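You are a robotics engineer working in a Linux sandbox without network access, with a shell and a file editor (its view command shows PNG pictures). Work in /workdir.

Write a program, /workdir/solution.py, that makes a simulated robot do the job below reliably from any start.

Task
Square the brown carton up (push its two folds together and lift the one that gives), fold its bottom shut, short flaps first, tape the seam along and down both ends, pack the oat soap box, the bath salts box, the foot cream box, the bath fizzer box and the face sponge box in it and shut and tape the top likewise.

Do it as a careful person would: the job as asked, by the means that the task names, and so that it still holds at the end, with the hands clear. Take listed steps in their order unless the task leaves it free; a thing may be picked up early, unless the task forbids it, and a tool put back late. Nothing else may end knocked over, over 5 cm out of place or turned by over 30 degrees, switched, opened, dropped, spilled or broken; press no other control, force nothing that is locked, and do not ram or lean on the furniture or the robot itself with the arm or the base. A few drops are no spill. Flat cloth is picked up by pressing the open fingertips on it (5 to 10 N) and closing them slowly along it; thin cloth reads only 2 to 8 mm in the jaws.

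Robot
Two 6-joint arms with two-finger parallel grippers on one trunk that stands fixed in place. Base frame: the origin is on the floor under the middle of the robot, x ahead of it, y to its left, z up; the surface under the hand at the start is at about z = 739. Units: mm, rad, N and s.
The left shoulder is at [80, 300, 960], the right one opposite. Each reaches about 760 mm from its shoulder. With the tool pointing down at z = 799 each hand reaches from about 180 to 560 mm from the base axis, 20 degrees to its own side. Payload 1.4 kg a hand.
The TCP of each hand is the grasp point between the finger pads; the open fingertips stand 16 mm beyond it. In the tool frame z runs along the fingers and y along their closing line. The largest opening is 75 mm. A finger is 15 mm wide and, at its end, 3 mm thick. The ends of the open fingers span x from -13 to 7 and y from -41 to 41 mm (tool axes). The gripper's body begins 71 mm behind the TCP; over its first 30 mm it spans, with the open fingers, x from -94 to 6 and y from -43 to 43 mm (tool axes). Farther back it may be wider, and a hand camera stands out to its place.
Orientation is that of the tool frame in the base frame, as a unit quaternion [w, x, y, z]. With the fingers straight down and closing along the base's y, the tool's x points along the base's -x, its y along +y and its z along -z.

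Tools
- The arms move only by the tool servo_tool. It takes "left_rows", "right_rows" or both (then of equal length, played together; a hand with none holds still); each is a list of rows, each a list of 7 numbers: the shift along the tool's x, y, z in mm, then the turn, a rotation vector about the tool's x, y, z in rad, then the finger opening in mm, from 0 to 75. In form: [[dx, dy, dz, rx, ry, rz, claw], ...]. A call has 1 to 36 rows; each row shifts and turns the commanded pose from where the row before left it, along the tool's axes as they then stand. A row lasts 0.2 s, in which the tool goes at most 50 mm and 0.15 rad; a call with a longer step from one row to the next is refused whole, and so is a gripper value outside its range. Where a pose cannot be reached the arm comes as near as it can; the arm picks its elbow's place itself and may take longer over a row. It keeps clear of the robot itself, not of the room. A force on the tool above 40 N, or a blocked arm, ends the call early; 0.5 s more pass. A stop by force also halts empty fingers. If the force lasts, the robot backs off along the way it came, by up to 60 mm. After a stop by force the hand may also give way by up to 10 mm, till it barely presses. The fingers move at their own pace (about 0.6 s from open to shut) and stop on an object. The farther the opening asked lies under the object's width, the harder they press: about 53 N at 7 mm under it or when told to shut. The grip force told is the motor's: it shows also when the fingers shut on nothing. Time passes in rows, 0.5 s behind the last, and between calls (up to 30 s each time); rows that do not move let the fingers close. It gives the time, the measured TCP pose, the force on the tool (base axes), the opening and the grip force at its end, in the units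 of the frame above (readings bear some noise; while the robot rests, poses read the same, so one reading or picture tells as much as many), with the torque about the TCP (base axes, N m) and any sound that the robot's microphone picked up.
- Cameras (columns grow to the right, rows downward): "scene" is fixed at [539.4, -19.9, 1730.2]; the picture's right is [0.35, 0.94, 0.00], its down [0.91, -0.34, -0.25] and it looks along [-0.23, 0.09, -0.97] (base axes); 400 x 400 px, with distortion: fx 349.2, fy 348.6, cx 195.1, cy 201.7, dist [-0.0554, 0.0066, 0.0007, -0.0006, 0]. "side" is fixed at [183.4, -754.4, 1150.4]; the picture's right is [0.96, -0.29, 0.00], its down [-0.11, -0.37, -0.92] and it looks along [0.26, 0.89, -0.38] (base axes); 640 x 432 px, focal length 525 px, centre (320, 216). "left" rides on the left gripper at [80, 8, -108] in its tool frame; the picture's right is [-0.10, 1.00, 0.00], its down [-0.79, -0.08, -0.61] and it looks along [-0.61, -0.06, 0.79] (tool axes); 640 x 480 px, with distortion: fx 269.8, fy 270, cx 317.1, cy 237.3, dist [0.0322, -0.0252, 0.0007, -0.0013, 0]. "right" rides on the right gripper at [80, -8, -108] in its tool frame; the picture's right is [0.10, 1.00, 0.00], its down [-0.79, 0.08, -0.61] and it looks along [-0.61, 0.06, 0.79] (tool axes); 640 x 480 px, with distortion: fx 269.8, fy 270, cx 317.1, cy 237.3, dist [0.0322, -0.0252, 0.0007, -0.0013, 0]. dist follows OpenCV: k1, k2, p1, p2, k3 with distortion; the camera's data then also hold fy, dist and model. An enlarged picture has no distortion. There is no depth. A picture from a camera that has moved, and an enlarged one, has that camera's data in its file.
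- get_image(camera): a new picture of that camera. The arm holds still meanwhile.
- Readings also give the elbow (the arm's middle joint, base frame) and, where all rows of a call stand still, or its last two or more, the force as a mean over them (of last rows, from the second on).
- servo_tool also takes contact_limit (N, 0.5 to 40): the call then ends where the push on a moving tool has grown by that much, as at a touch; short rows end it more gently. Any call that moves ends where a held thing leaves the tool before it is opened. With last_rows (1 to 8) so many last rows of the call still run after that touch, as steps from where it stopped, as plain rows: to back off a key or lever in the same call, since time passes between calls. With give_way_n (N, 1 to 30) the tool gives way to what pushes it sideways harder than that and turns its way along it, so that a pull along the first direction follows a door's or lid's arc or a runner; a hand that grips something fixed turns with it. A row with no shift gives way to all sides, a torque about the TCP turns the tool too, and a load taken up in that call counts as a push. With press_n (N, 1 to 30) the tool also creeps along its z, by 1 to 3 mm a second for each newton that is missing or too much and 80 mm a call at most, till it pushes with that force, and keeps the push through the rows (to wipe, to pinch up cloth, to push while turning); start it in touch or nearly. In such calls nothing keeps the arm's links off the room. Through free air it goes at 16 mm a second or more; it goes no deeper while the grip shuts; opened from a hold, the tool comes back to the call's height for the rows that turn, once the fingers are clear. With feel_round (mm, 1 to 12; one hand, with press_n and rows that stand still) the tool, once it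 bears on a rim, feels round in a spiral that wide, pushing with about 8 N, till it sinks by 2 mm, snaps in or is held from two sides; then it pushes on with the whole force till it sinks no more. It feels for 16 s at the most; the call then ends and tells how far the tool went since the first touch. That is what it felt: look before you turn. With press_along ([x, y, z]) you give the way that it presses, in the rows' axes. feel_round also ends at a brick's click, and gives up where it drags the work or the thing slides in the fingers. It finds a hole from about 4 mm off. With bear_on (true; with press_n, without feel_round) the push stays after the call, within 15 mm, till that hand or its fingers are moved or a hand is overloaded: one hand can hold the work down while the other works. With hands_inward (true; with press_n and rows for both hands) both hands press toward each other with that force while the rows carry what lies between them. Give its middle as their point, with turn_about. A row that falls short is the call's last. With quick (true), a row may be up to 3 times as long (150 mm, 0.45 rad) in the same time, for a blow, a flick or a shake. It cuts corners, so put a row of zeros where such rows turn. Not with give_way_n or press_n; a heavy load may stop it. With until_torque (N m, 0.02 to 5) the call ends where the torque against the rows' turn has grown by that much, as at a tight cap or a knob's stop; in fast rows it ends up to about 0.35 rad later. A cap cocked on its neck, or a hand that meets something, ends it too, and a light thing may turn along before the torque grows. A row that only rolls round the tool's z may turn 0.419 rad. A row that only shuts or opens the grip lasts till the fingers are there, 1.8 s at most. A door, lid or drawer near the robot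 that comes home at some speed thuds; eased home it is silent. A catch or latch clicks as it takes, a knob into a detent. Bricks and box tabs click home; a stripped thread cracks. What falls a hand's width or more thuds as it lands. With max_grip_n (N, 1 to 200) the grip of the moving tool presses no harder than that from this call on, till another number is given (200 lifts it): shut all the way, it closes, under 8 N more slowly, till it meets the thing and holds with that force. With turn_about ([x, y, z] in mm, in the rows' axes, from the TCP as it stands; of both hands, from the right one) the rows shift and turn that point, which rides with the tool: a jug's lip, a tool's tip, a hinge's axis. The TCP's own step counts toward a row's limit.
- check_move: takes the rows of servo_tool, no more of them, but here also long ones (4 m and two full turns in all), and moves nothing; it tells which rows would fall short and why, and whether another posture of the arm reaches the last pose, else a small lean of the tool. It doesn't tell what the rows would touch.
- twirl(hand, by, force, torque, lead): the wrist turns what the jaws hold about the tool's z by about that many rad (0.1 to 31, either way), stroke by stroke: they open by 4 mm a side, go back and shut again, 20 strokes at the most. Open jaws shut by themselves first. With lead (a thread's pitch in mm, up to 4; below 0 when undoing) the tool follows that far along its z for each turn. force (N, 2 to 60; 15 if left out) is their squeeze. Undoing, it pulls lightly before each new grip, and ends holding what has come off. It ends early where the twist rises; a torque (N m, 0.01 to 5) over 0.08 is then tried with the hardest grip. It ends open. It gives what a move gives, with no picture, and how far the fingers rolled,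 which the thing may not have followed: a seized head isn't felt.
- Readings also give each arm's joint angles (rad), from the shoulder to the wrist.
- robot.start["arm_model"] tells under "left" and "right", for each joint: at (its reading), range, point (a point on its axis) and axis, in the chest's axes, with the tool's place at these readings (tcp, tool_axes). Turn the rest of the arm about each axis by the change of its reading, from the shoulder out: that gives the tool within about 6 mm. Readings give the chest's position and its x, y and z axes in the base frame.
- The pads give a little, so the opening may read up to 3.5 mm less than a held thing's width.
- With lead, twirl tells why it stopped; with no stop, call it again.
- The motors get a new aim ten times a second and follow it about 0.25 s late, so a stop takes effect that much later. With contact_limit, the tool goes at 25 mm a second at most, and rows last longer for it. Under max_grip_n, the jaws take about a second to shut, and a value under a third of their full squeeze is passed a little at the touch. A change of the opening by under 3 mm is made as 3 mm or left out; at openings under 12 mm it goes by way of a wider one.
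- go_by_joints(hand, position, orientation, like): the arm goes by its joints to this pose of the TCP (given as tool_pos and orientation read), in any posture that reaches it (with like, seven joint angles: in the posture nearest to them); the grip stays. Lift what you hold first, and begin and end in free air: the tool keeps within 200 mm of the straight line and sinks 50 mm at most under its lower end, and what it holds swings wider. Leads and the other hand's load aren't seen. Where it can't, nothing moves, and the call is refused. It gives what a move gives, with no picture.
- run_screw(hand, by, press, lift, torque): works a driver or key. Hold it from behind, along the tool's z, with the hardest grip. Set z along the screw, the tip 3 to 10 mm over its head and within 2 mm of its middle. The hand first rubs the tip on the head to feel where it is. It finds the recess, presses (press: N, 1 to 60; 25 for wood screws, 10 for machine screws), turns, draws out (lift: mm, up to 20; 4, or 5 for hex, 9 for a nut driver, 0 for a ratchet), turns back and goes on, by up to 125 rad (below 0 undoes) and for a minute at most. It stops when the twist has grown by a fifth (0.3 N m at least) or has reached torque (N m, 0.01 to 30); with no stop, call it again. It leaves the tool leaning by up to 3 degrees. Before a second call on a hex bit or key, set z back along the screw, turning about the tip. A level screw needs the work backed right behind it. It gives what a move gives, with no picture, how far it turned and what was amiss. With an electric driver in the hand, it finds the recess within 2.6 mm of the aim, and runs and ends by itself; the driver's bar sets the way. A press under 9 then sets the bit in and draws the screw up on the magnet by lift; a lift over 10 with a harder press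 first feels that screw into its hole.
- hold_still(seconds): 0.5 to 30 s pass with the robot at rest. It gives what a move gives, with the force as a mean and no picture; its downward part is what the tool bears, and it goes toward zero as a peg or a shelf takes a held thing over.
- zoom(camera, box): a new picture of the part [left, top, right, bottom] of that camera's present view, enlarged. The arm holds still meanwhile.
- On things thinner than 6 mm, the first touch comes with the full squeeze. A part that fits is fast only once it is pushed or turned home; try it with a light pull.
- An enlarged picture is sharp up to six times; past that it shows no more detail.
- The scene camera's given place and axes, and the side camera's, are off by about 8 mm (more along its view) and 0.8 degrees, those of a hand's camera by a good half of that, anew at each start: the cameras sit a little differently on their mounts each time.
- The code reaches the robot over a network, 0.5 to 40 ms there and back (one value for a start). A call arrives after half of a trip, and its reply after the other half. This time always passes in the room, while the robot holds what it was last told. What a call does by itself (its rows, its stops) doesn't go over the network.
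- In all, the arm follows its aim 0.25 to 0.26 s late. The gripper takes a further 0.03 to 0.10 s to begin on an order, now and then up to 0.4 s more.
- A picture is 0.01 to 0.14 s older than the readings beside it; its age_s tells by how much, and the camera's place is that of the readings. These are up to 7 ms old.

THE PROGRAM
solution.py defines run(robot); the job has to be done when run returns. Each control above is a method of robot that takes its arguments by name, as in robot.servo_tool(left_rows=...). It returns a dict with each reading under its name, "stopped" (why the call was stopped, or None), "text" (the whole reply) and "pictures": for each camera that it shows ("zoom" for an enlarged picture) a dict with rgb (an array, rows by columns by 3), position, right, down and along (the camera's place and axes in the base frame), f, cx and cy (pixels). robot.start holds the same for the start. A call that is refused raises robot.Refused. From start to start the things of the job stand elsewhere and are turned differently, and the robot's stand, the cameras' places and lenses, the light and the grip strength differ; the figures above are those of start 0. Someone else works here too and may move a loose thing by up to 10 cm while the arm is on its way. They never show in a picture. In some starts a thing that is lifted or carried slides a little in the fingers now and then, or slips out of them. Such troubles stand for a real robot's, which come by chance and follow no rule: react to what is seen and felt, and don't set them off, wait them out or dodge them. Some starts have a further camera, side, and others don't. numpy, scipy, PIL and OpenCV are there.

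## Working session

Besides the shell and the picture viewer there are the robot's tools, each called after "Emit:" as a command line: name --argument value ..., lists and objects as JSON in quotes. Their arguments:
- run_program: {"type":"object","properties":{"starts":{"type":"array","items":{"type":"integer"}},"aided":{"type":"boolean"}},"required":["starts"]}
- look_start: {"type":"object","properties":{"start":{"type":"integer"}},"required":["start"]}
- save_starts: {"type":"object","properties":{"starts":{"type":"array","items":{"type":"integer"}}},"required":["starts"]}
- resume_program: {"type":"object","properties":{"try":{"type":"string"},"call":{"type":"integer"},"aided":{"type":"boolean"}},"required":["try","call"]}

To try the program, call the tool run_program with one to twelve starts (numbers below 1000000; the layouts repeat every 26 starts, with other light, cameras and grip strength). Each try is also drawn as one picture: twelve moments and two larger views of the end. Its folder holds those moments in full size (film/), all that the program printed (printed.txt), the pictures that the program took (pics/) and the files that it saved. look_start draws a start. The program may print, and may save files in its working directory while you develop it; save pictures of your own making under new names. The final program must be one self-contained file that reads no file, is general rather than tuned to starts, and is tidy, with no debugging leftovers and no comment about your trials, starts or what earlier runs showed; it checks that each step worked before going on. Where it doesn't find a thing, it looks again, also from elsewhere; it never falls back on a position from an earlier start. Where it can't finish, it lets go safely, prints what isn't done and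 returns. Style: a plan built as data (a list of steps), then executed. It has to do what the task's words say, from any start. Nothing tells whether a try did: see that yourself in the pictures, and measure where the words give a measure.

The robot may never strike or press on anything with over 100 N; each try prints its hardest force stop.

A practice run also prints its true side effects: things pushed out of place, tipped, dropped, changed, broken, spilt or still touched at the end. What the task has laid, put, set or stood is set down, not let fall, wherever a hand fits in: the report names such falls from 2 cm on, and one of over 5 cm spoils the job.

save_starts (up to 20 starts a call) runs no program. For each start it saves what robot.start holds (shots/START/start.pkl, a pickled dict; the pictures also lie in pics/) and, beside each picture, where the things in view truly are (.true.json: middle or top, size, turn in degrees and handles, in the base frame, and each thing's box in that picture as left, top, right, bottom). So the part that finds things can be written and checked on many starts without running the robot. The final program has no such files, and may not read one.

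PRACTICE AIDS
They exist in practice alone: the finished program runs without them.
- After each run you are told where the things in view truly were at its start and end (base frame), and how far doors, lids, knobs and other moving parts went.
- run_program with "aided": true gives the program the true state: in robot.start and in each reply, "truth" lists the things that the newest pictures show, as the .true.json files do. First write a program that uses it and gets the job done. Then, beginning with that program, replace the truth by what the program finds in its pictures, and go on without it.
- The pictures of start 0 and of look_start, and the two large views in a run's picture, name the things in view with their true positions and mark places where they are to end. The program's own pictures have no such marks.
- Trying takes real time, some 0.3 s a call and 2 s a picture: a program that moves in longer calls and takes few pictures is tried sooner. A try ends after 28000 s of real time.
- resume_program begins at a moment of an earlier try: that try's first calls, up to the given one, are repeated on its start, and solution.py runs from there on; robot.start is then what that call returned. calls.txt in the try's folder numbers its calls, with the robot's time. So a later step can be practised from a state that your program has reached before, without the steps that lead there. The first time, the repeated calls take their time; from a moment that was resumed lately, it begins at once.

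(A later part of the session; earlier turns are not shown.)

Emit:
run_program --starts '[14,15,18,19,20,21,22,23,24,25]' --aided true

```text
start 14: the program ran to its end; ended at 350 s after 183 calls; force stops 0; side effects: none; picture: runs/084_start14/film.png
truly, at the start (base frame, mm): brown carton middle [392.0, -91.0, 745.0], turned -93.0 degrees; oat soap box middle [350.0, 125.0, 766.0], turned 14.0 degrees; brown carton inside top [347.0, -88.0, 822.0], turned -93.0 degrees; bath salts box middle [326.0, 212.0, 769.0], turned 19.0 degrees; foot cream box middle [432.0, 196.0, 766.0], turned -72.0 degrees; bath fizzer box middle [522.0, 174.0, 770.0], turned -78.0 degrees; face sponge box middle [494.0, 260.0, 765.0], turned -69.0 degrees; brown carton left bottom flap middle [309.0, -51.0, 751.0], turned to 0.0 degrees (shut 90.0, open 0.0); brown carton front bottom flap middle [303.0, -86.0, 745.0], turned to 0.0 degrees (shut 90.0, open 0.0); brown carton left wall middle [394.0, -56.0, 751.0], turned to 2.0 degrees (shut 90.0, open 0.0); brown carton back bottom flap middle [295.0, -236.0, 754.0], turned to 0.0 degrees (shut 90.0, open 0.0); brown carton back wall middle [383.0, -241.0, 754.0], turned to 178.0 degrees (shut 90.0, open 0.0); brown carton left top flap middle [479.0, -61.0, 751.0], turned to 0.0 degrees (shut 90.0, open 0.0); brown carton front top flap middle [481.0, -96.0, 745.0], turned to 0.0 degrees (shut 90.0, open 0.0); gift tray middle [419.0, 192.0, 750.0], turned -74.0 degrees; brown carton right bottom flap middle [296.0, -271.0, 748.0], turned to -0.0 degrees (shut 90.0, open 0.0)
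truly, at the end (base frame, mm): brown carton middle [392.0, -91.0, 745.0], turned -93.0 degrees; oat soap box middle [350.0, 125.0, 766.0], turned 14.0 degrees; brown carton inside top [347.0, -88.0, 822.0], turned -93.0 degrees; bath salts box middle [326.0, 212.0, 769.0], turned 19.0 degrees; foot cream box middle [432.0, 196.0, 766.0], turned -72.0 degrees; bath fizzer box middle [522.0, 174.0, 770.0], turned -78.0 degrees; face sponge box middle [494.0, 260.0, 765.0], turned -69.0 degrees; brown carton back bottom flap middle [295.0, -236.0, 754.0], turned to 0.0 degrees (shut 90.0, open 0.0); brown carton back wall middle [383.0, -241.0, 754.0], turned to 178.0 degrees (shut 90.0, open 0.0); brown carton right bottom flap middle [296.0, -271.0, 748.0], turned to -0.0 degrees (shut 90.0, open 0.0); brown carton right wall middle [381.0, -276.0, 748.0], turned to 2.0 degrees (shut 90.0, open 0.0); brown carton front bottom flap middle [303.0, -86.0, 745.0], turned to 0.0 degrees (shut 90.0, open 0.0); brown carton back top flap middle [472.0, -246.0, 754.0], turned to 0.0 degrees (shut 90.0, open 0.0); brown carton left bottom flap middle [309.0, -51.0, 751.0], turned to 0.0 degrees (shut 90.0, open 0.0); brown carton left wall middle [394.0, -56.0, 751.0], turned to 2.0 degrees (shut 90.0, open 0.0); brown carton front top flap middle [481.0, -96.0, 745.0], turned to 0.0 degrees (shut 90.0, open 0.0)
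truly, parts that move: brown carton left bottom flap turns from 90 (shut) to 0 (open) degrees: 0 at the start, 0 to 0 on the way, 0 at the end; brown carton front bottom flap turns from 90 (shut) to 0 (open) degrees: 0 at the start, 0 to 0 on the way, 0 at the end; brown carton left wall turns from 90 (shut) to 0 (open) degrees: 2 at the start, 2 to 2 on the way, 2 at the end; brown carton back bottom flap turns from 90 (shut) to 0 (open) degrees: 0 at the start, 0 to 0 on the way, 0 at the end; brown carton back wall turns from 90 (shut) to 0 (open) degrees: 178 at the start, 178 to 178 on the way, 178 at the end; brown carton left top flap turns from 90 (shut) to 0 (open) degrees: 0 at the start, 0 to 0 on the way, 0 at the end; brown carton front top flap turns from 90 (shut) to 0 (open) degrees: 0 at the start, 0 to 0 on the way, 0 at the end; brown carton right bottom flap turns from 90 (shut) to 0 (open) degrees: -0 at the start, -0 to -0 on the way, -0 at the end
[0] the oat soap box is not to be seen
[0] the oat soap box is not to be seen
[0] the oat soap box is not to be seen
[0] STOPPED
last step 0

start 15: the program ran to its end; ended at 345 s after 180 calls; force stops 0; side effects: none; picture: runs/084_start15/film.png
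truly, at the start (base frame, mm): brown carton middle [437.0, -17.0, 740.0], turned -82.0 degrees; oat soap box middle [320.0, 330.0, 761.0], turned -66.0 degrees; brown carton inside top [393.0, -23.0, 816.0], turned -82.0 degrees; bath salts box middle [402.0, 368.0, 764.0], turned -61.0 degrees; foot cream box middle [404.0, 261.0, 761.0], turned -152.0 degrees; bath fizzer box middle [397.0, 169.0, 765.0], turned -158.0 degrees; face sponge box middle [477.0, 210.0, 760.0], turned -149.0 degrees; gift tray middle [397.0, 274.0, 744.0], turned -154.0 degrees; brown carton left bottom flap middle [349.0, 6.0, 746.0], turned to 0.0 degrees (shut 90.0, open 0.0); brown carton front bottom flap middle [349.0, -29.0, 740.0], turned to 0.0 degrees (shut 90.0, open 0.0); brown carton back bottom flap middle [369.0, -177.0, 749.0], turned to 0.0 degrees (shut 90.0, open 0.0); brown carton left wall middle [433.0, 18.0, 746.0], turned to 2.0 degrees (shut 90.0, open 0.0); brown carton right bottom flap middle [378.0, -212.0, 742.0], turned to -0.0 degrees (shut 90.0, open 0.0); brown carton back wall middle [457.0, -166.0, 749.0], turned to 178.0 degrees (shut 90.0, open 0.0); brown carton right wall middle [462.0, -201.0, 742.0], turned to 2.0 degrees (shut 90.0, open 0.0); brown carton left top flap middle [517.0, 29.0, 746.0], turned to 0.0 degrees (shut 90.0, open 0.0)
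truly, at the end (base frame, mm): brown carton middle [437.0, -17.0, 740.0], turned -82.0 degrees; oat soap box middle [320.0, 330.0, 761.0], turned -66.0 degrees; brown carton inside top [393.0, -23.0, 816.0], turned -82.0 degrees; bath salts box middle [402.0, 368.0, 764.0], turned -61.0 degrees; foot cream box middle [404.0, 261.0, 761.0], turned -152.0 degrees; bath fizzer box middle [397.0, 169.0, 765.0], turned -158.0 degrees; face sponge box middle [477.0, 210.0, 760.0], turned -149.0 degrees; brown carton back bottom flap middle [369.0, -177.0, 749.0], turned to 0.0 degrees (shut 90.0, open 0.0); brown carton front bottom flap middle [349.0, -29.0, 740.0], turned to 0.0 degrees (shut 90.0, open 0.0); brown carton right bottom flap middle [378.0, -212.0, 742.0], turned to -0.0 degrees (shut 90.0, open 0.0); brown carton back wall middle [457.0, -166.0, 749.0], turned to 178.0 degrees (shut 90.0, open 0.0); brown carton left bottom flap middle [349.0, 6.0, 746.0], turned to 0.0 degrees (shut 90.0, open 0.0); brown carton right wall middle [462.0, -201.0, 742.0], turned to 2.0 degrees (shut 90.0, open 0.0); brown carton left wall middle [433.0, 18.0, 746.0], turned to 2.0 degrees (shut 90.0, open 0.0); brown carton back top flap middle [545.0, -154.0, 749.0], turned to 0.0 degrees (shut 90.0, open 0.0); brown carton right top flap middle [546.0, -189.0, 742.0], turned to -0.0 degrees (shut 90.0, open 0.0)
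truly, parts that move: brown carton left bottom flap turns from 90 (shut) to 0 (open) degrees: 0 at the start, 0 to 0 on the way, 0 at the end; brown carton front bottom flap turns from 90 (shut) to 0 (open) degrees: 0 at the start, 0 to 0 on the way, 0 at the end; brown carton back bottom flap turns from 90 (shut) to 0 (open) degrees: 0 at the start, 0 to 0 on the way, 0 at the end; brown carton left wall turns from 90 (shut) to 0 (open) degrees: 2 at the start, 2 to 2 on the way, 2 at the end; brown carton right bottom flap turns from 90 (shut) to 0 (open) degrees: -0 at the start, -0 to -0 on the way, -0 at the end; brown carton back wall turns from 90 (shut) to 0 (open) degrees: 178 at the start, 178 to 178 on the way, 178 at the end; brown carton right wall turns from 90 (shut) to 0 (open) degrees: 2 at the start, 2 to 2 on the way, 2 at the end; brown carton left top flap turns from 90 (shut) to 0 (open) degrees: 0 at the start, 0 to 0 on the way, 0 at the end
[0] the oat soap box is not to be seen
[0] the oat soap box is not to be seen
[0] the oat soap box is not to be seen
[0] STOPPED
last step 0

start 18: the program ran to its end; ended at 349 s after 180 calls; force stops 0; side effects: none; picture: runs/084_start18/film.png
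truly, at the start (base frame, mm): brown carton middle [442.0, -48.0, 744.0], turned -83.0 degrees; oat soap box middle [494.0, 370.0, 765.0], turned -150.0 degrees; brown carton inside top [398.0, -54.0, 821.0], turned -83.0 degrees; bath salts box middle [540.0, 293.0, 768.0], turned -145.0 degrees; foot cream box middle [434.0, 280.0, 765.0], turned 124.0 degrees; bath fizzer box middle [342.0, 276.0, 769.0], turned 118.0 degrees; face sponge box middle [391.0, 201.0, 764.0], turned 127.0 degrees; brown carton left bottom flap middle [353.0, -24.0, 751.0], turned to 0.0 degrees (shut 90.0, open 0.0); brown carton front bottom flap middle [354.0, -60.0, 744.0], turned to 0.0 degrees (shut 90.0, open 0.0); brown carton left wall middle [437.0, -13.0, 751.0], turned to 2.0 degrees (shut 90.0, open 0.0); brown carton back bottom flap middle [373.0, -208.0, 753.0], turned to 0.0 degrees (shut 90.0, open 0.0); gift tray middle [446.0, 287.0, 749.0], turned 122.0 degrees; brown carton left top flap middle [522.0, -3.0, 751.0], turned to 0.0 degrees (shut 90.0, open 0.0); brown carton back wall middle [461.0, -197.0, 753.0], turned to 178.0 degrees (shut 90.0, open 0.0); brown carton front top flap middle [530.0, -37.0, 744.0], turned to 0.0 degrees (shut 90.0, open 0.0); brown carton right bottom flap middle [381.0, -243.0, 747.0], turned to -0.0 degrees (shut 90.0, open 0.0)
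truly, at the end (base frame, mm): brown carton middle [442.0, -48.0, 744.0], turned -83.0 degrees; oat soap box middle [494.0, 370.0, 765.0], turned -150.0 degrees; brown carton inside top [398.0, -54.0, 821.0], turned -83.0 degrees; bath salts box middle [540.0, 293.0, 768.0], turned -145.0 degrees; foot cream box middle [434.0, 280.0, 765.0], turned 124.0 degrees; bath fizzer box middle [342.0, 276.0, 769.0], turned 118.0 degrees; face sponge box middle [391.0, 201.0, 764.0], turned 127.0 degrees; brown carton front bottom flap middle [354.0, -60.0, 744.0], turned to 0.0 degrees (shut 90.0, open 0.0); brown carton left bottom flap middle [353.0, -24.0, 751.0], turned to 0.0 degrees (shut 90.0, open 0.0); brown carton back bottom flap middle [373.0, -208.0, 753.0], turned to 0.0 degrees (shut 90.0, open 0.0); brown carton left wall middle [437.0, -13.0, 751.0], turned to 2.0 degrees (shut 90.0, open 0.0); brown carton back wall middle [461.0, -197.0, 753.0], turned to 178.0 degrees (shut 90.0, open 0.0); brown carton right bottom flap middle [381.0, -243.0, 747.0], turned to -0.0 degrees (shut 90.0, open 0.0); brown carton right wall middle [465.0, -232.0, 747.0], turned to 2.0 degrees (shut 90.0, open 0.0); brown carton front top flap middle [530.0, -37.0, 744.0], turned to 0.0 degrees (shut 90.0, open 0.0); brown carton left top flap middle [522.0, -3.0, 751.0], turned to 0.0 degrees (shut 90.0, open 0.0)
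truly, parts that move: brown carton left bottom flap turns from 90 (shut) to 0 (open) degrees: 0 at the start, 0 to 0 on the way, 0 at the end; brown carton front bottom flap turns from 90 (shut) to 0 (open) degrees: 0 at the start, 0 to 0 on the way, 0 at the end; brown carton left wall turns from 90 (shut) to 0 (open) degrees: 2 at the start, 2 to 2 on the way, 2 at the end; brown carton back bottom flap turns from 90 (shut) to 0 (open) degrees: 0 at the start, 0 to 0 on the way, 0 at the end; brown carton left top flap turns from 90 (shut) to 0 (open) degrees: 0 at the start, 0 to 0 on the way, 0 at the end; brown carton back wall turns from 90 (shut) to 0 (open) degrees: 178 at the start, 178 to 178 on the way, 178 at the end; brown carton front top flap turns from 90 (shut) to 0 (open) degrees: 0 at the start, 0 to 0 on the way, 0 at the end; brown carton right bottom flap turns from 90 (shut) to 0 (open) degrees: -0 at the start, -0 to -0 on the way, -0 at the end
[0] the oat soap box is not to be seen
[0] the oat soap box is not to be seen
[0] the oat soap box is not to be seen
[0] STOPPED
last step 0

start 19: the program ran to its end; ended at 318 s after 166 calls; force stops 0; side effects: none; picture: runs/084_start19/film.png
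truly, at the start (base frame, mm): brown carton middle [419.0, 148.0, 742.0], turned -47.0 degrees; oat soap box middle [163.0, 467.0, 763.0], turned -53.0 degrees; brown carton inside top [387.0, 118.0, 818.0], turned -47.0 degrees; bath salts box middle [235.0, 521.0, 766.0], turned -48.0 degrees; foot cream box middle [260.0, 417.0, 763.0], turned -139.0 degrees; bath fizzer box middle [274.0, 326.0, 767.0], turned -145.0 degrees; face sponge box middle [343.0, 384.0, 762.0], turned -136.0 degrees; brown carton left bottom flap middle [333.0, 116.0, 748.0], turned to 0.0 degrees (shut 90.0, open 0.0); brown carton front bottom flap middle [354.0, 88.0, 742.0], turned to 0.0 degrees (shut 90.0, open 0.0); gift tray middle [251.0, 428.0, 746.0], turned -141.0 degrees; brown carton back bottom flap middle [457.0, -22.0, 751.0], turned to 0.0 degrees (shut 90.0, open 0.0); brown carton left wall middle [395.0, 174.0, 748.0], turned to 2.0 degrees (shut 90.0, open 0.0); brown carton right bottom flap middle [483.0, -45.0, 744.0], turned to -0.0 degrees (shut 90.0, open 0.0); brown carton back wall middle [522.0, 39.0, 751.0], turned to 178.0 degrees (shut 90.0, open 0.0); brown carton left top flap middle [458.0, 232.0, 748.0], turned to 0.0 degrees (shut 90.0, open 0.0); brown carton front top flap middle [484.0, 209.0, 742.0], turned to 0.0 degrees (shut 90.0, open 0.0)
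truly, at the end (base frame, mm): brown carton middle [419.0, 148.0, 742.0], turned -47.0 degrees; oat soap box middle [163.0, 467.0, 763.0], turned -53.0 degrees; brown carton inside top [387.0, 118.0, 818.0], turned -47.0 degrees; bath salts box middle [235.0, 521.0, 766.0], turned -48.0 degrees; foot cream box middle [260.0, 417.0, 763.0], turned -139.0 degrees; bath fizzer box middle [274.0, 326.0, 767.0], turned -145.0 degrees; face sponge box middle [343.0, 384.0, 762.0], turned -136.0 degrees; brown carton left bottom flap middle [333.0, 116.0, 748.0], turned to 0.0 degrees (shut 90.0, open 0.0); brown carton front bottom flap middle [354.0, 88.0, 742.0], turned to 0.0 degrees (shut 90.0, open 0.0); brown carton back bottom flap middle [457.0, -22.0, 751.0], turned to 0.0 degrees (shut 90.0, open 0.0); brown carton left wall middle [395.0, 174.0, 748.0], turned to 2.0 degrees (shut 90.0, open 0.0); brown carton right bottom flap middle [483.0, -45.0, 744.0], turned to -0.0 degrees (shut 90.0, open 0.0); brown carton back wall middle [522.0, 39.0, 751.0], turned to 178.0 degrees (shut 90.0, open 0.0); brown carton left top flap middle [458.0, 232.0, 748.0], turned to 0.0 degrees (shut 90.0, open 0.0); brown carton front top flap middle [484.0, 209.0, 742.0], turned to 0.0 degrees (shut 90.0, open 0.0); gift tray middle [251.0, 428.0, 746.0], turned -141.0 degrees
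truly, parts that move: brown carton left bottom flap turns from 90 (shut) to 0 (open) degrees: 0 at the start, 0 to 0 on the way, 0 at the end; brown carton front bottom flap turns from 90 (shut) to 0 (open) degrees: 0 at the start, 0 to 0 on the way, 0 at the end; brown carton back bottom flap turns from 90 (shut) to 0 (open) degrees: 0 at the start, 0 to 0 on the way, 0 at the end; brown carton left wall turns from 90 (shut) to 0 (open) degrees: 2 at the start, 2 to 2 on the way, 2 at the end; brown carton right bottom flap turns from 90 (shut) to 0 (open) degrees: -0 at the start, -0 to -0 on the way, -0 at the end; brown carton back wall turns from 90 (shut) to 0 (open) degrees: 178 at the start, 178 to 178 on the way, 178 at the end; brown carton left top flap turns from 90 (shut) to 0 (open) degrees: 0 at the start, 0 to 0 on the way, 0 at the end; brown carton front top flap turns from 90 (shut) to 0 (open) degrees: 0 at the start, 0 to 0 on the way, 0 at the end
[0] the oat soap box is not to be seen
[0] the oat soap box is not to be seen
[0] the oat soap box is not to be seen
[0] STOPPED
last step 0

start 20: the program ran to its end; ended at 355 s after 180 calls; force stops 0; side effects: none; picture: runs/084_start20/film.png
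truly, at the start (base frame, mm): oat soap box middle [422.0, 99.0, 769.0], turned 14.0 degrees; brown carton inside top [381.0, -104.0, 824.0], turned -111.0 degrees; bath salts box middle [399.0, 186.0, 772.0], turned 19.0 degrees; foot cream box middle [505.0, 170.0, 769.0], turned -72.0 degrees; bath fizzer box middle [594.0, 148.0, 773.0], turned -78.0 degrees; face sponge box middle [567.0, 234.0, 768.0], turned -69.0 degrees; brown carton front bottom flap middle [340.0, -88.0, 748.0], turned to 0.0 degrees (shut 90.0, open 0.0); brown carton left bottom flap middle [356.0, -57.0, 754.0], turned to 0.0 degrees (shut 90.0, open 0.0); brown carton back bottom flap middle [286.0, -228.0, 757.0], turned to 0.0 degrees (shut 90.0, open 0.0); brown carton left wall middle [435.0, -88.0, 754.0], turned to 2.0 degrees (shut 90.0, open 0.0); brown carton back wall middle [369.0, -260.0, 757.0], turned to 178.0 degrees (shut 90.0, open 0.0); brown carton right bottom flap middle [277.0, -262.0, 750.0], turned to -0.0 degrees (shut 90.0, open 0.0); brown carton right wall middle [356.0, -293.0, 750.0], turned to 2.0 degrees (shut 90.0, open 0.0); gift tray middle [491.0, 166.0, 752.0], turned -74.0 degrees; brown carton left top flap middle [515.0, -118.0, 754.0], turned to 0.0 degrees (shut 90.0, open 0.0); brown carton front top flap middle [506.0, -153.0, 748.0], turned to 0.0 degrees (shut 90.0, open 0.0)
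truly, at the end (base frame, mm): brown carton middle [423.0, -121.0, 748.0], turned -111.0 degrees; oat soap box middle [422.0, 99.0, 769.0], turned 14.0 degrees; brown carton inside top [381.0, -104.0, 824.0], turned -111.0 degrees; bath salts box middle [399.0, 186.0, 772.0], turned 19.0 degrees; foot cream box middle [505.0, 170.0, 769.0], turned -72.0 degrees; bath fizzer box middle [594.0, 148.0, 773.0], turned -78.0 degrees; face sponge box middle [567.0, 234.0, 768.0], turned -69.0 degrees; brown carton back bottom flap middle [286.0, -228.0, 757.0], turned to 0.0 degrees (shut 90.0, open 0.0); brown carton back wall middle [369.0, -260.0, 757.0], turned to 178.0 degrees (shut 90.0, open 0.0); brown carton right bottom flap middle [277.0, -262.0, 750.0], turned to -0.0 degrees (shut 90.0, open 0.0); brown carton right wall middle [356.0, -293.0, 750.0], turned to 2.0 degrees (shut 90.0, open 0.0); brown carton front bottom flap middle [340.0, -88.0, 748.0], turned to 0.0 degrees (shut 90.0, open 0.0); brown carton left bottom flap middle [356.0, -57.0, 754.0], turned to 0.0 degrees (shut 90.0, open 0.0); brown carton left wall middle [435.0, -88.0, 754.0], turned to 2.0 degrees (shut 90.0, open 0.0); brown carton back top flap middle [452.0, -292.0, 757.0], turned to 0.0 degrees (shut 90.0, open 0.0); brown carton right top flap middle [435.0, -324.0, 750.0], turned to -0.0 degrees (shut 90.0, open 0.0)
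truly, parts that move: brown carton front bottom flap turns from 90 (shut) to 0 (open) degrees: 0 at the start, 0 to 0 on the way, 0 at the end; brown carton left bottom flap turns from 90 (shut) to 0 (open) degrees: 0 at the start, 0 to 0 on the way, 0 at the end; brown carton back bottom flap turns from 90 (shut) to 0 (open) degrees: 0 at the start, 0 to 0 on the way, 0 at the end; brown carton left wall turns from 90 (shut) to 0 (open) degrees: 2 at the start, 2 to 2 on the way, 2 at the end; brown carton back wall turns from 90 (shut) to 0 (open) degrees: 178 at the start, 178 to 178 on the way, 178 at the end; brown carton right bottom flap turns from 90 (shut) to 0 (open) degrees: -0 at the start, -0 to -0 on the way, -0 at the end; brown carton right wall turns from 90 (shut) to 0 (open) degrees: 2 at the start, 2 to 2 on the way, 2 at the end; brown carton left top flap turns from 90 (shut) to 0 (open) degrees: 0 at the start, 0 to 0 on the way, 0 at the end
[0] the oat soap box is not to be seen
[0] the oat soap box is not to be seen
[0] the oat soap box is not to be seen
[0] STOPPED
last step 0

start 21: the program ran to its end; ended at 334 s after 180 calls; force stops 0; side effects: none; picture: runs/084_start21/film.png
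truly, at the start (base frame, mm): brown carton middle [403.0, -55.0, 749.0], turned -81.0 degrees; oat soap box middle [566.0, 184.0, 770.0], turned 112.0 degrees; brown carton inside top [359.0, -62.0, 825.0], turned -81.0 degrees; bath salts box middle [483.0, 150.0, 773.0], turned 117.0 degrees; foot cream box middle [485.0, 257.0, 770.0], turned 26.0 degrees; bath fizzer box middle [496.0, 349.0, 774.0], turned 20.0 degrees; face sponge box middle [414.0, 311.0, 769.0], turned 29.0 degrees; brown carton left bottom flap middle [314.0, -33.0, 755.0], turned to 0.0 degrees (shut 90.0, open 0.0); brown carton front bottom flap middle [315.0, -68.0, 749.0], turned to 0.0 degrees (shut 90.0, open 0.0); brown carton left wall middle [398.0, -20.0, 755.0], turned to 2.0 degrees (shut 90.0, open 0.0); brown carton back bottom flap middle [338.0, -216.0, 758.0], turned to 0.0 degrees (shut 90.0, open 0.0); brown carton right bottom flap middle [347.0, -250.0, 751.0], turned to -0.0 degrees (shut 90.0, open 0.0); brown carton back wall middle [425.0, -203.0, 758.0], turned to 178.0 degrees (shut 90.0, open 0.0); gift tray middle [491.0, 244.0, 753.0], turned 24.0 degrees; brown carton left top flap middle [482.0, -8.0, 755.0], turned to 0.0 degrees (shut 90.0, open 0.0); brown carton front top flap middle [491.0, -42.0, 749.0], turned to 0.0 degrees (shut 90.0, open 0.0)
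truly, at the end (base frame, mm): brown carton middle [403.0, -55.0, 749.0], turned -81.0 degrees; oat soap box middle [566.0, 184.0, 770.0], turned 112.0 degrees; brown carton inside top [359.0, -62.0, 825.0], turned -81.0 degrees; bath salts box middle [483.0, 150.0, 773.0], turned 117.0 degrees; foot cream box middle [485.0, 257.0, 770.0], turned 26.0 degrees; bath fizzer box middle [496.0, 349.0, 774.0], turned 20.0 degrees; face sponge box middle [414.0, 311.0, 769.0], turned 29.0 degrees; brown carton back wall middle [425.0, -203.0, 758.0], turned to 178.0 degrees (shut 90.0, open 0.0); brown carton back bottom flap middle [338.0, -216.0, 758.0], turned to 0.0 degrees (shut 90.0, open 0.0); brown carton right wall middle [431.0, -238.0, 751.0], turned to 2.0 degrees (shut 90.0, open 0.0); brown carton right bottom flap middle [347.0, -250.0, 751.0], turned to -0.0 degrees (shut 90.0, open 0.0); brown carton back top flap middle [513.0, -190.0, 758.0], turned to 0.0 degrees (shut 90.0, open 0.0); brown carton front bottom flap middle [315.0, -68.0, 749.0], turned to 0.0 degrees (shut 90.0, open 0.0); brown carton left wall middle [398.0, -20.0, 755.0], turned to 2.0 degrees (shut 90.0, open 0.0); brown carton left bottom flap middle [314.0, -33.0, 755.0], turned to 0.0 degrees (shut 90.0, open 0.0); brown carton right top flap middle [515.0, -225.0, 751.0], turned to -0.0 degrees (shut 90.0, open 0.0)
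truly, parts that move: brown carton left bottom flap turns from 90 (shut) to 0 (open) degrees: 0 at the start, 0 to 0 on the way, 0 at the end; brown carton front bottom flap turns from 90 (shut) to 0 (open) degrees: 0 at the start, 0 to 0 on the way, 0 at the end; brown carton left wall turns from 90 (shut) to 0 (open) degrees: 2 at the start, 2 to 2 on the way, 2 at the end; brown carton back bottom flap turns from 90 (shut) to 0 (open) degrees: 0 at the start, 0 to 0 on the way, 0 at the end; brown carton right bottom flap turns from 90 (shut) to 0 (open) degrees: -0 at the start, -0 to -0 on the way, -0 at the end; brown carton back wall turns from 90 (shut) to 0 (open) degrees: 178 at the start, 178 to 178 on the way, 178 at the end; brown carton left top flap turns from 90 (shut) to 0 (open) degrees: 0 at the start, 0 to 0 on the way, 0 at the end; brown carton front top flap turns from 90 (shut) to 0 (open) degrees: 0 at the start, 0 to 0 on the way, 0 at the end
[0] the oat soap box is not to be seen
[0] the oat soap box is not to be seen
[0] the oat soap box is not to be seen
[0] STOPPED
last step 0

start 22: the program ran to its end; ended at 376 s after 181 calls; force stops 0; side effects: none; picture: runs/084_start22/film.png
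truly, at the start (base frame, mm): oat soap box middle [433.0, 283.0, 761.0], turned -72.0 degrees; brown carton inside top [516.0, -96.0, 816.0], turned -101.0 degrees; bath salts box middle [518.0, 313.0, 764.0], turned -67.0 degrees; foot cream box middle [509.0, 206.0, 761.0], turned -158.0 degrees; bath fizzer box middle [494.0, 115.0, 765.0], turned -164.0 degrees; face sponge box middle [578.0, 148.0, 760.0], turned -155.0 degrees; brown carton front bottom flap middle [472.0, -88.0, 740.0], turned to 0.0 degrees (shut 90.0, open 0.0); brown carton left bottom flap middle [483.0, -54.0, 746.0], turned to 0.0 degrees (shut 90.0, open 0.0); brown carton back bottom flap middle [443.0, -235.0, 749.0], turned to 0.0 degrees (shut 90.0, open 0.0); gift tray middle [505.0, 219.0, 744.0], turned -160.0 degrees; brown carton right bottom flap middle [440.0, -270.0, 742.0], turned to -0.0 degrees (shut 90.0, open 0.0); brown carton left wall middle [566.0, -70.0, 746.0], turned to 2.0 degrees (shut 90.0, open 0.0); brown carton back wall middle [531.0, -252.0, 749.0], turned to 178.0 degrees (shut 90.0, open 0.0); brown carton right wall middle [524.0, -287.0, 742.0], turned to 2.0 degrees (shut 90.0, open 0.0); brown carton left top flap middle [650.0, -87.0, 746.0], turned to 0.0 degrees (shut 90.0, open 0.0); brown carton front top flap middle [647.0, -122.0, 740.0], turned to 0.0 degrees (shut 90.0, open 0.0)
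truly, at the end (base frame, mm): oat soap box middle [433.0, 283.0, 761.0], turned -72.0 degrees; brown carton inside top [516.0, -96.0, 816.0], turned -101.0 degrees; bath salts box middle [518.0, 313.0, 764.0], turned -67.0 degrees; foot cream box middle [509.0, 206.0, 761.0], turned -158.0 degrees; bath fizzer box middle [494.0, 115.0, 765.0], turned -164.0 degrees; face sponge box middle [578.0, 148.0, 760.0], turned -155.0 degrees; brown carton back bottom flap middle [443.0, -235.0, 749.0], turned to 0.0 degrees (shut 90.0, open 0.0); brown carton right bottom flap middle [440.0, -270.0, 742.0], turned to -0.0 degrees (shut 90.0, open 0.0); brown carton back wall middle [531.0, -252.0, 749.0], turned to 178.0 degrees (shut 90.0, open 0.0); brown carton right wall middle [524.0, -287.0, 742.0], turned to 2.0 degrees (shut 90.0, open 0.0); brown carton front bottom flap middle [472.0, -88.0, 740.0], turned to 0.0 degrees (shut 90.0, open 0.0); brown carton left bottom flap middle [483.0, -54.0, 746.0], turned to 0.0 degrees (shut 90.0, open 0.0); brown carton back top flap middle [618.0, -269.0, 749.0], turned to 0.0 degrees (shut 90.0, open 0.0); brown carton left wall middle [566.0, -70.0, 746.0], turned to 2.0 degrees (shut 90.0, open 0.0); brown carton right top flap middle [607.0, -303.0, 742.0], turned to -0.0 degrees (shut 90.0, open 0.0); brown carton front top flap middle [647.0, -122.0, 740.0], turned to 0.0 degrees (shut 90.0, open 0.0)
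truly, parts that move: brown carton front bottom flap turns from 90 (shut) to 0 (open) degrees: 0 at the start, 0 to 0 on the way, 0 at the end; brown carton left bottom flap turns from 90 (shut) to 0 (open) degrees: 0 at the start, 0 to 0 on the way, 0 at the end; brown carton back bottom flap turns from 90 (shut) to 0 (open) degrees: 0 at the start, 0 to 0 on the way, 0 at the end; brown carton right bottom flap turns from 90 (shut) to 0 (open) degrees: -0 at the start, -0 to -0 on the way, -0 at the end; brown carton left wall turns from 90 (shut) to 0 (open) degrees: 2 at the start, 2 to 2 on the way, 2 at the end; brown carton back wall turns from 90 (shut) to 0 (open) degrees: 178 at the start, 178 to 178 on the way, 178 at the end; brown carton right wall turns from 90 (shut) to 0 (open) degrees: 2 at the start, 2 to 2 on the way, 2 at the end; brown carton left top flap turns from 90 (shut) to 0 (open) degrees: 0 at the start, 0 to 0 on the way, 0 at the end
[0] the oat soap box is not to be seen
[0] the oat soap box is not to be seen
[0] the oat soap box is not to be seen
[0] STOPPED
last step 0

start 23: the program ran to its end; ended at 336 s after 171 calls; force stops 0; side effects: none; picture: runs/084_start23/film.png
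truly, at the start (base frame, mm): brown carton middle [461.0, 232.0, 732.0], turned -47.0 degrees; oat soap box middle [254.0, 366.0, 753.0], turned 23.0 degrees; brown carton inside top [429.0, 202.0, 809.0], turned -47.0 degrees; bath salts box middle [217.0, 448.0, 756.0], turned 28.0 degrees; foot cream box middle [324.0, 449.0, 753.0], turned -63.0 degrees; bath fizzer box middle [416.0, 441.0, 757.0], turned -69.0 degrees; face sponge box middle [376.0, 522.0, 752.0], turned -60.0 degrees; gift tray middle [311.0, 443.0, 737.0], turned -65.0 degrees; brown carton front bottom flap middle [397.0, 172.0, 732.0], turned to 0.0 degrees (shut 90.0, open 0.0); brown carton left bottom flap middle [375.0, 200.0, 738.0], turned to 0.0 degrees (shut 90.0, open 0.0); brown carton left wall middle [437.0, 258.0, 738.0], turned to 2.0 degrees (shut 90.0, open 0.0); brown carton back bottom flap middle [499.0, 62.0, 741.0], turned to 0.0 degrees (shut 90.0, open 0.0); brown carton left top flap middle [499.0, 316.0, 738.0], turned to 0.0 degrees (shut 90.0, open 0.0); brown carton right bottom flap middle [526.0, 40.0, 735.0], turned to -0.0 degrees (shut 90.0, open 0.0); brown carton front top flap middle [526.0, 293.0, 732.0], turned to 0.0 degrees (shut 90.0, open 0.0); brown carton back wall middle [564.0, 123.0, 741.0], turned to 178.0 degrees (shut 90.0, open 0.0)
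truly, at the end (base frame, mm): brown carton middle [461.0, 232.0, 732.0], turned -47.0 degrees; oat soap box middle [254.0, 366.0, 753.0], turned 23.0 degrees; brown carton inside top [429.0, 202.0, 809.0], turned -47.0 degrees; bath salts box middle [217.0, 448.0, 756.0], turned 28.0 degrees; foot cream box middle [324.0, 449.0, 753.0], turned -63.0 degrees; bath fizzer box middle [416.0, 441.0, 757.0], turned -69.0 degrees; face sponge box middle [376.0, 522.0, 752.0], turned -60.0 degrees; brown carton back bottom flap middle [499.0, 62.0, 741.0], turned to 0.0 degrees (shut 90.0, open 0.0); brown carton front bottom flap middle [397.0, 172.0, 732.0], turned to 0.0 degrees (shut 90.0, open 0.0); brown carton right bottom flap middle [526.0, 40.0, 735.0], turned to -0.0 degrees (shut 90.0, open 0.0); brown carton left bottom flap middle [375.0, 200.0, 738.0], turned to 0.0 degrees (shut 90.0, open 0.0); brown carton back wall middle [564.0, 123.0, 741.0], turned to 178.0 degrees (shut 90.0, open 0.0); brown carton right wall middle [588.0, 98.0, 735.0], turned to 2.0 degrees (shut 90.0, open 0.0); gift tray middle [311.0, 443.0, 737.0], turned -65.0 degrees; brown carton left wall middle [437.0, 258.0, 738.0], turned to 2.0 degrees (shut 90.0, open 0.0); brown carton back top flap middle [629.0, 184.0, 741.0], turned to 0.0 degrees (shut 90.0, open 0.0)
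truly, parts that move: brown carton front bottom flap turns from 90 (shut) to 0 (open) degrees: 0 at the start, 0 to 0 on the way, 0 at the end; brown carton left bottom flap turns from 90 (shut) to 0 (open) degrees: 0 at the start, 0 to 0 on the way, 0 at the end; brown carton left wall turns from 90 (shut) to 0 (open) degrees: 2 at the start, 2 to 2 on the way, 2 at the end; brown carton back bottom flap turns from 90 (shut) to 0 (open) degrees: 0 at the start, 0 to 0 on the way, 0 at the end; brown carton left top flap turns from 90 (shut) to 0 (open) degrees: 0 at the start, 0 to 0 on the way, 0 at the end; brown carton right bottom flap turns from 90 (shut) to 0 (open) degrees: -0 at the start, -0 to -0 on the way, -0 at the end; brown carton front top flap turns from 90 (shut) to 0 (open) degrees: 0 at the start, 0 to 0 on the way, 0 at the end; brown carton back wall turns from 90 (shut) to 0 (open) degrees: 178 at the start, 178 to 178 on the way, 178 at the end
[0] the oat soap box is not to be seen
[0] the oat soap box is not to be seen
[0] the oat soap box is not to be seen
[0] STOPPED
last step 0

start 24: the program ran to its end; ended at 368 s after 180 calls; force stops 0; side effects: none; picture: runs/084_start24/film.png
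truly, at the start (base frame, mm): brown carton middle [451.0, -9.0, 740.0], turned -79.0 degrees; oat soap box middle [495.0, 423.0, 761.0], turned -80.0 degrees; brown carton inside top [407.0, -17.0, 817.0], turned -79.0 degrees; bath salts box middle [584.0, 439.0, 764.0], turned -75.0 degrees; foot cream box middle [559.0, 335.0, 761.0], turned -166.0 degrees; bath fizzer box middle [530.0, 247.0, 765.0], turned -172.0 degrees; face sponge box middle [618.0, 267.0, 760.0], turned -163.0 degrees; brown carton left bottom flap middle [361.0, 10.0, 747.0], turned to 0.0 degrees (shut 90.0, open 0.0); brown carton front bottom flap middle [363.0, -26.0, 740.0], turned to 0.0 degrees (shut 90.0, open 0.0); brown carton back bottom flap middle [391.0, -173.0, 749.0], turned to 0.0 degrees (shut 90.0, open 0.0); brown carton left wall middle [444.0, 26.0, 747.0], turned to 2.0 degrees (shut 90.0, open 0.0); brown carton right bottom flap middle [402.0, -207.0, 743.0], turned to -0.0 degrees (shut 90.0, open 0.0); brown carton back wall middle [478.0, -156.0, 749.0], turned to 178.0 degrees (shut 90.0, open 0.0); brown carton right wall middle [485.0, -191.0, 743.0], turned to 2.0 degrees (shut 90.0, open 0.0); gift tray middle [556.0, 349.0, 745.0], turned -168.0 degrees; brown carton left top flap middle [527.0, 41.0, 747.0], turned to 0.0 degrees (shut 90.0, open 0.0)
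truly, at the end (base frame, mm): brown carton middle [451.0, -9.0, 740.0], turned -79.0 degrees; oat soap box middle [495.0, 423.0, 761.0], turned -80.0 degrees; brown carton inside top [407.0, -17.0, 817.0], turned -79.0 degrees; bath salts box middle [584.0, 439.0, 764.0], turned -75.0 degrees; foot cream box middle [559.0, 335.0, 761.0], turned -166.0 degrees; bath fizzer box middle [530.0, 247.0, 765.0], turned -172.0 degrees; face sponge box middle [618.0, 267.0, 760.0], turned -163.0 degrees; brown carton left bottom flap middle [361.0, 10.0, 747.0], turned to 0.0 degrees (shut 90.0, open 0.0); brown carton front bottom flap middle [363.0, -26.0, 740.0], turned to 0.0 degrees (shut 90.0, open 0.0); brown carton left wall middle [444.0, 26.0, 747.0], turned to 2.0 degrees (shut 90.0, open 0.0); brown carton left top flap middle [527.0, 41.0, 747.0], turned to 0.0 degrees (shut 90.0, open 0.0); brown carton front top flap middle [538.0, 8.0, 740.0], turned to 0.0 degrees (shut 90.0, open 0.0); brown carton back bottom flap middle [391.0, -173.0, 749.0], turned to 0.0 degrees (shut 90.0, open 0.0); brown carton back wall middle [478.0, -156.0, 749.0], turned to 178.0 degrees (shut 90.0, open 0.0); brown carton right bottom flap middle [402.0, -207.0, 743.0], turned to -0.0 degrees (shut 90.0, open 0.0); brown carton right wall middle [485.0, -191.0, 743.0], turned to 2.0 degrees (shut 90.0, open 0.0)
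truly, parts that move: brown carton left bottom flap turns from 90 (shut) to 0 (open) degrees: 0 at the start, 0 to 0 on the way, 0 at the end; brown carton front bottom flap turns from 90 (shut) to 0 (open) degrees: 0 at the start, 0 to 0 on the way, 0 at the end; brown carton back bottom flap turns from 90 (shut) to 0 (open) degrees: 0 at the start, 0 to 0 on the way, 0 at the end; brown carton left wall turns from 90 (shut) to 0 (open) degrees: 2 at the start, 2 to 2 on the way, 2 at the end; brown carton right bottom flap turns from 90 (shut) to 0 (open) degrees: -0 at the start, -0 to -0 on the way, -0 at the end; brown carton back wall turns from 90 (shut) to 0 (open) degrees: 178 at the start, 178 to 178 on the way, 178 at the end; brown carton right wall turns from 90 (shut) to 0 (open) degrees: 2 at the start, 2 to 2 on the way, 2 at the end; brown carton left top flap turns from 90 (shut) to 0 (open) degrees: 0 at the start, 0 to 0 on the way, 0 at the end
[0] the oat soap box is not to be seen
[0] the oat soap box is not to be seen
[0] the oat soap box is not to be seen
[0] STOPPED
last step 0

start 25: the program ran to its end; ended at 339 s after 180 calls; force stops 0; side effects: none; picture: runs/084_start25/film.png
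truly, at the start (base frame, mm): brown carton middle [454.0, -90.0, 745.0], turned -91.0 degrees; oat soap box middle [657.0, 261.0, 766.0], turned 177.0 degrees; brown carton inside top [409.0, -89.0, 822.0], turned -91.0 degrees; bath salts box middle [654.0, 171.0, 769.0], turned -178.0 degrees; foot cream box middle [558.0, 217.0, 766.0], turned 91.0 degrees; bath fizzer box middle [478.0, 264.0, 770.0], turned 85.0 degrees; face sponge box middle [479.0, 174.0, 765.0], turned 94.0 degrees; brown carton left bottom flap middle [370.0, -52.0, 751.0], turned to 0.0 degrees (shut 90.0, open 0.0); brown carton front bottom flap middle [365.0, -87.0, 745.0], turned to 0.0 degrees (shut 90.0, open 0.0); brown carton back bottom flap middle [362.0, -237.0, 754.0], turned to 0.0 degrees (shut 90.0, open 0.0); brown carton left wall middle [455.0, -54.0, 751.0], turned to 2.0 degrees (shut 90.0, open 0.0); brown carton right bottom flap middle [365.0, -273.0, 748.0], turned to -0.0 degrees (shut 90.0, open 0.0); brown carton back wall middle [451.0, -239.0, 754.0], turned to 178.0 degrees (shut 90.0, open 0.0); brown carton right wall middle [450.0, -275.0, 748.0], turned to 2.0 degrees (shut 90.0, open 0.0); brown carton left top flap middle [540.0, -56.0, 751.0], turned to 0.0 degrees (shut 90.0, open 0.0); brown carton front top flap middle [543.0, -92.0, 745.0], turned to 0.0 degrees (shut 90.0, open 0.0)
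truly, at the end (base frame, mm): brown carton middle [454.0, -90.0, 745.0], turned -91.0 degrees; oat soap box middle [657.0, 261.0, 766.0], turned 177.0 degrees; brown carton inside top [409.0, -89.0, 822.0], turned -91.0 degrees; bath salts box middle [654.0, 171.0, 769.0], turned -178.0 degrees; foot cream box middle [558.0, 217.0, 766.0], turned 91.0 degrees; bath fizzer box middle [478.0, 264.0, 770.0], turned 85.0 degrees; face sponge box middle [479.0, 174.0, 765.0], turned 94.0 degrees; brown carton front bottom flap middle [365.0, -87.0, 745.0], turned to 0.0 degrees (shut 90.0, open 0.0); brown carton left bottom flap middle [370.0, -52.0, 751.0], turned to 0.0 degrees (shut 90.0, open 0.0); brown carton left wall middle [455.0, -54.0, 751.0], turned to 2.0 degrees (shut 90.0, open 0.0); brown carton back bottom flap middle [362.0, -237.0, 754.0], turned to 0.0 degrees (shut 90.0, open 0.0); brown carton back wall middle [451.0, -239.0, 754.0], turned to 178.0 degrees (shut 90.0, open 0.0); brown carton left top flap middle [540.0, -56.0, 751.0], turned to 0.0 degrees (shut 90.0, open 0.0); brown carton front top flap middle [543.0, -92.0, 745.0], turned to 0.0 degrees (shut 90.0, open 0.0); brown carton right bottom flap middle [365.0, -273.0, 748.0], turned to -0.0 degrees (shut 90.0, open 0.0); brown carton right wall middle [450.0, -275.0, 748.0], turned to 2.0 degrees (shut 90.0, open 0.0)
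truly, parts that move: brown carton left bottom flap turns from 90 (shut) to 0 (open) degrees: 0 at the start, 0 to 0 on the way, 0 at the end; brown carton front bottom flap turns from 90 (shut) to 0 (open) degrees: 0 at the start, 0 to 0 on the way, 0 at the end; brown carton back bottom flap turns from 90 (shut) to 0 (open) degrees: 0 at the start, 0 to 0 on the way, 0 at the end; brown carton left wall turns from 90 (shut) to 0 (open) degrees: 2 at the start, 2 to 2 on the way, 2 at the end; brown carton right bottom flap turns from 90 (shut) to 0 (open) degrees: -0 at the start, -0 to -0 on the way, -0 at the end; brown carton back wall turns from 90 (shut) to 0 (open) degrees: 178 at the start, 178 to 178 on the way, 178 at the end; brown carton right wall turns from 90 (shut) to 0 (open) degrees: 2 at the start, 2 to 2 on the way, 2 at the end; brown carton left top flap turns from 90 (shut) to 0 (open) degrees: 0 at the start, 0 to 0 on the way, 0 at the end
[0] the oat soap box is not to be seen
[0] the oat soap box is not to be seen
[0] the oat soap box is not to be seen
[0] STOPPED
last step 0
```

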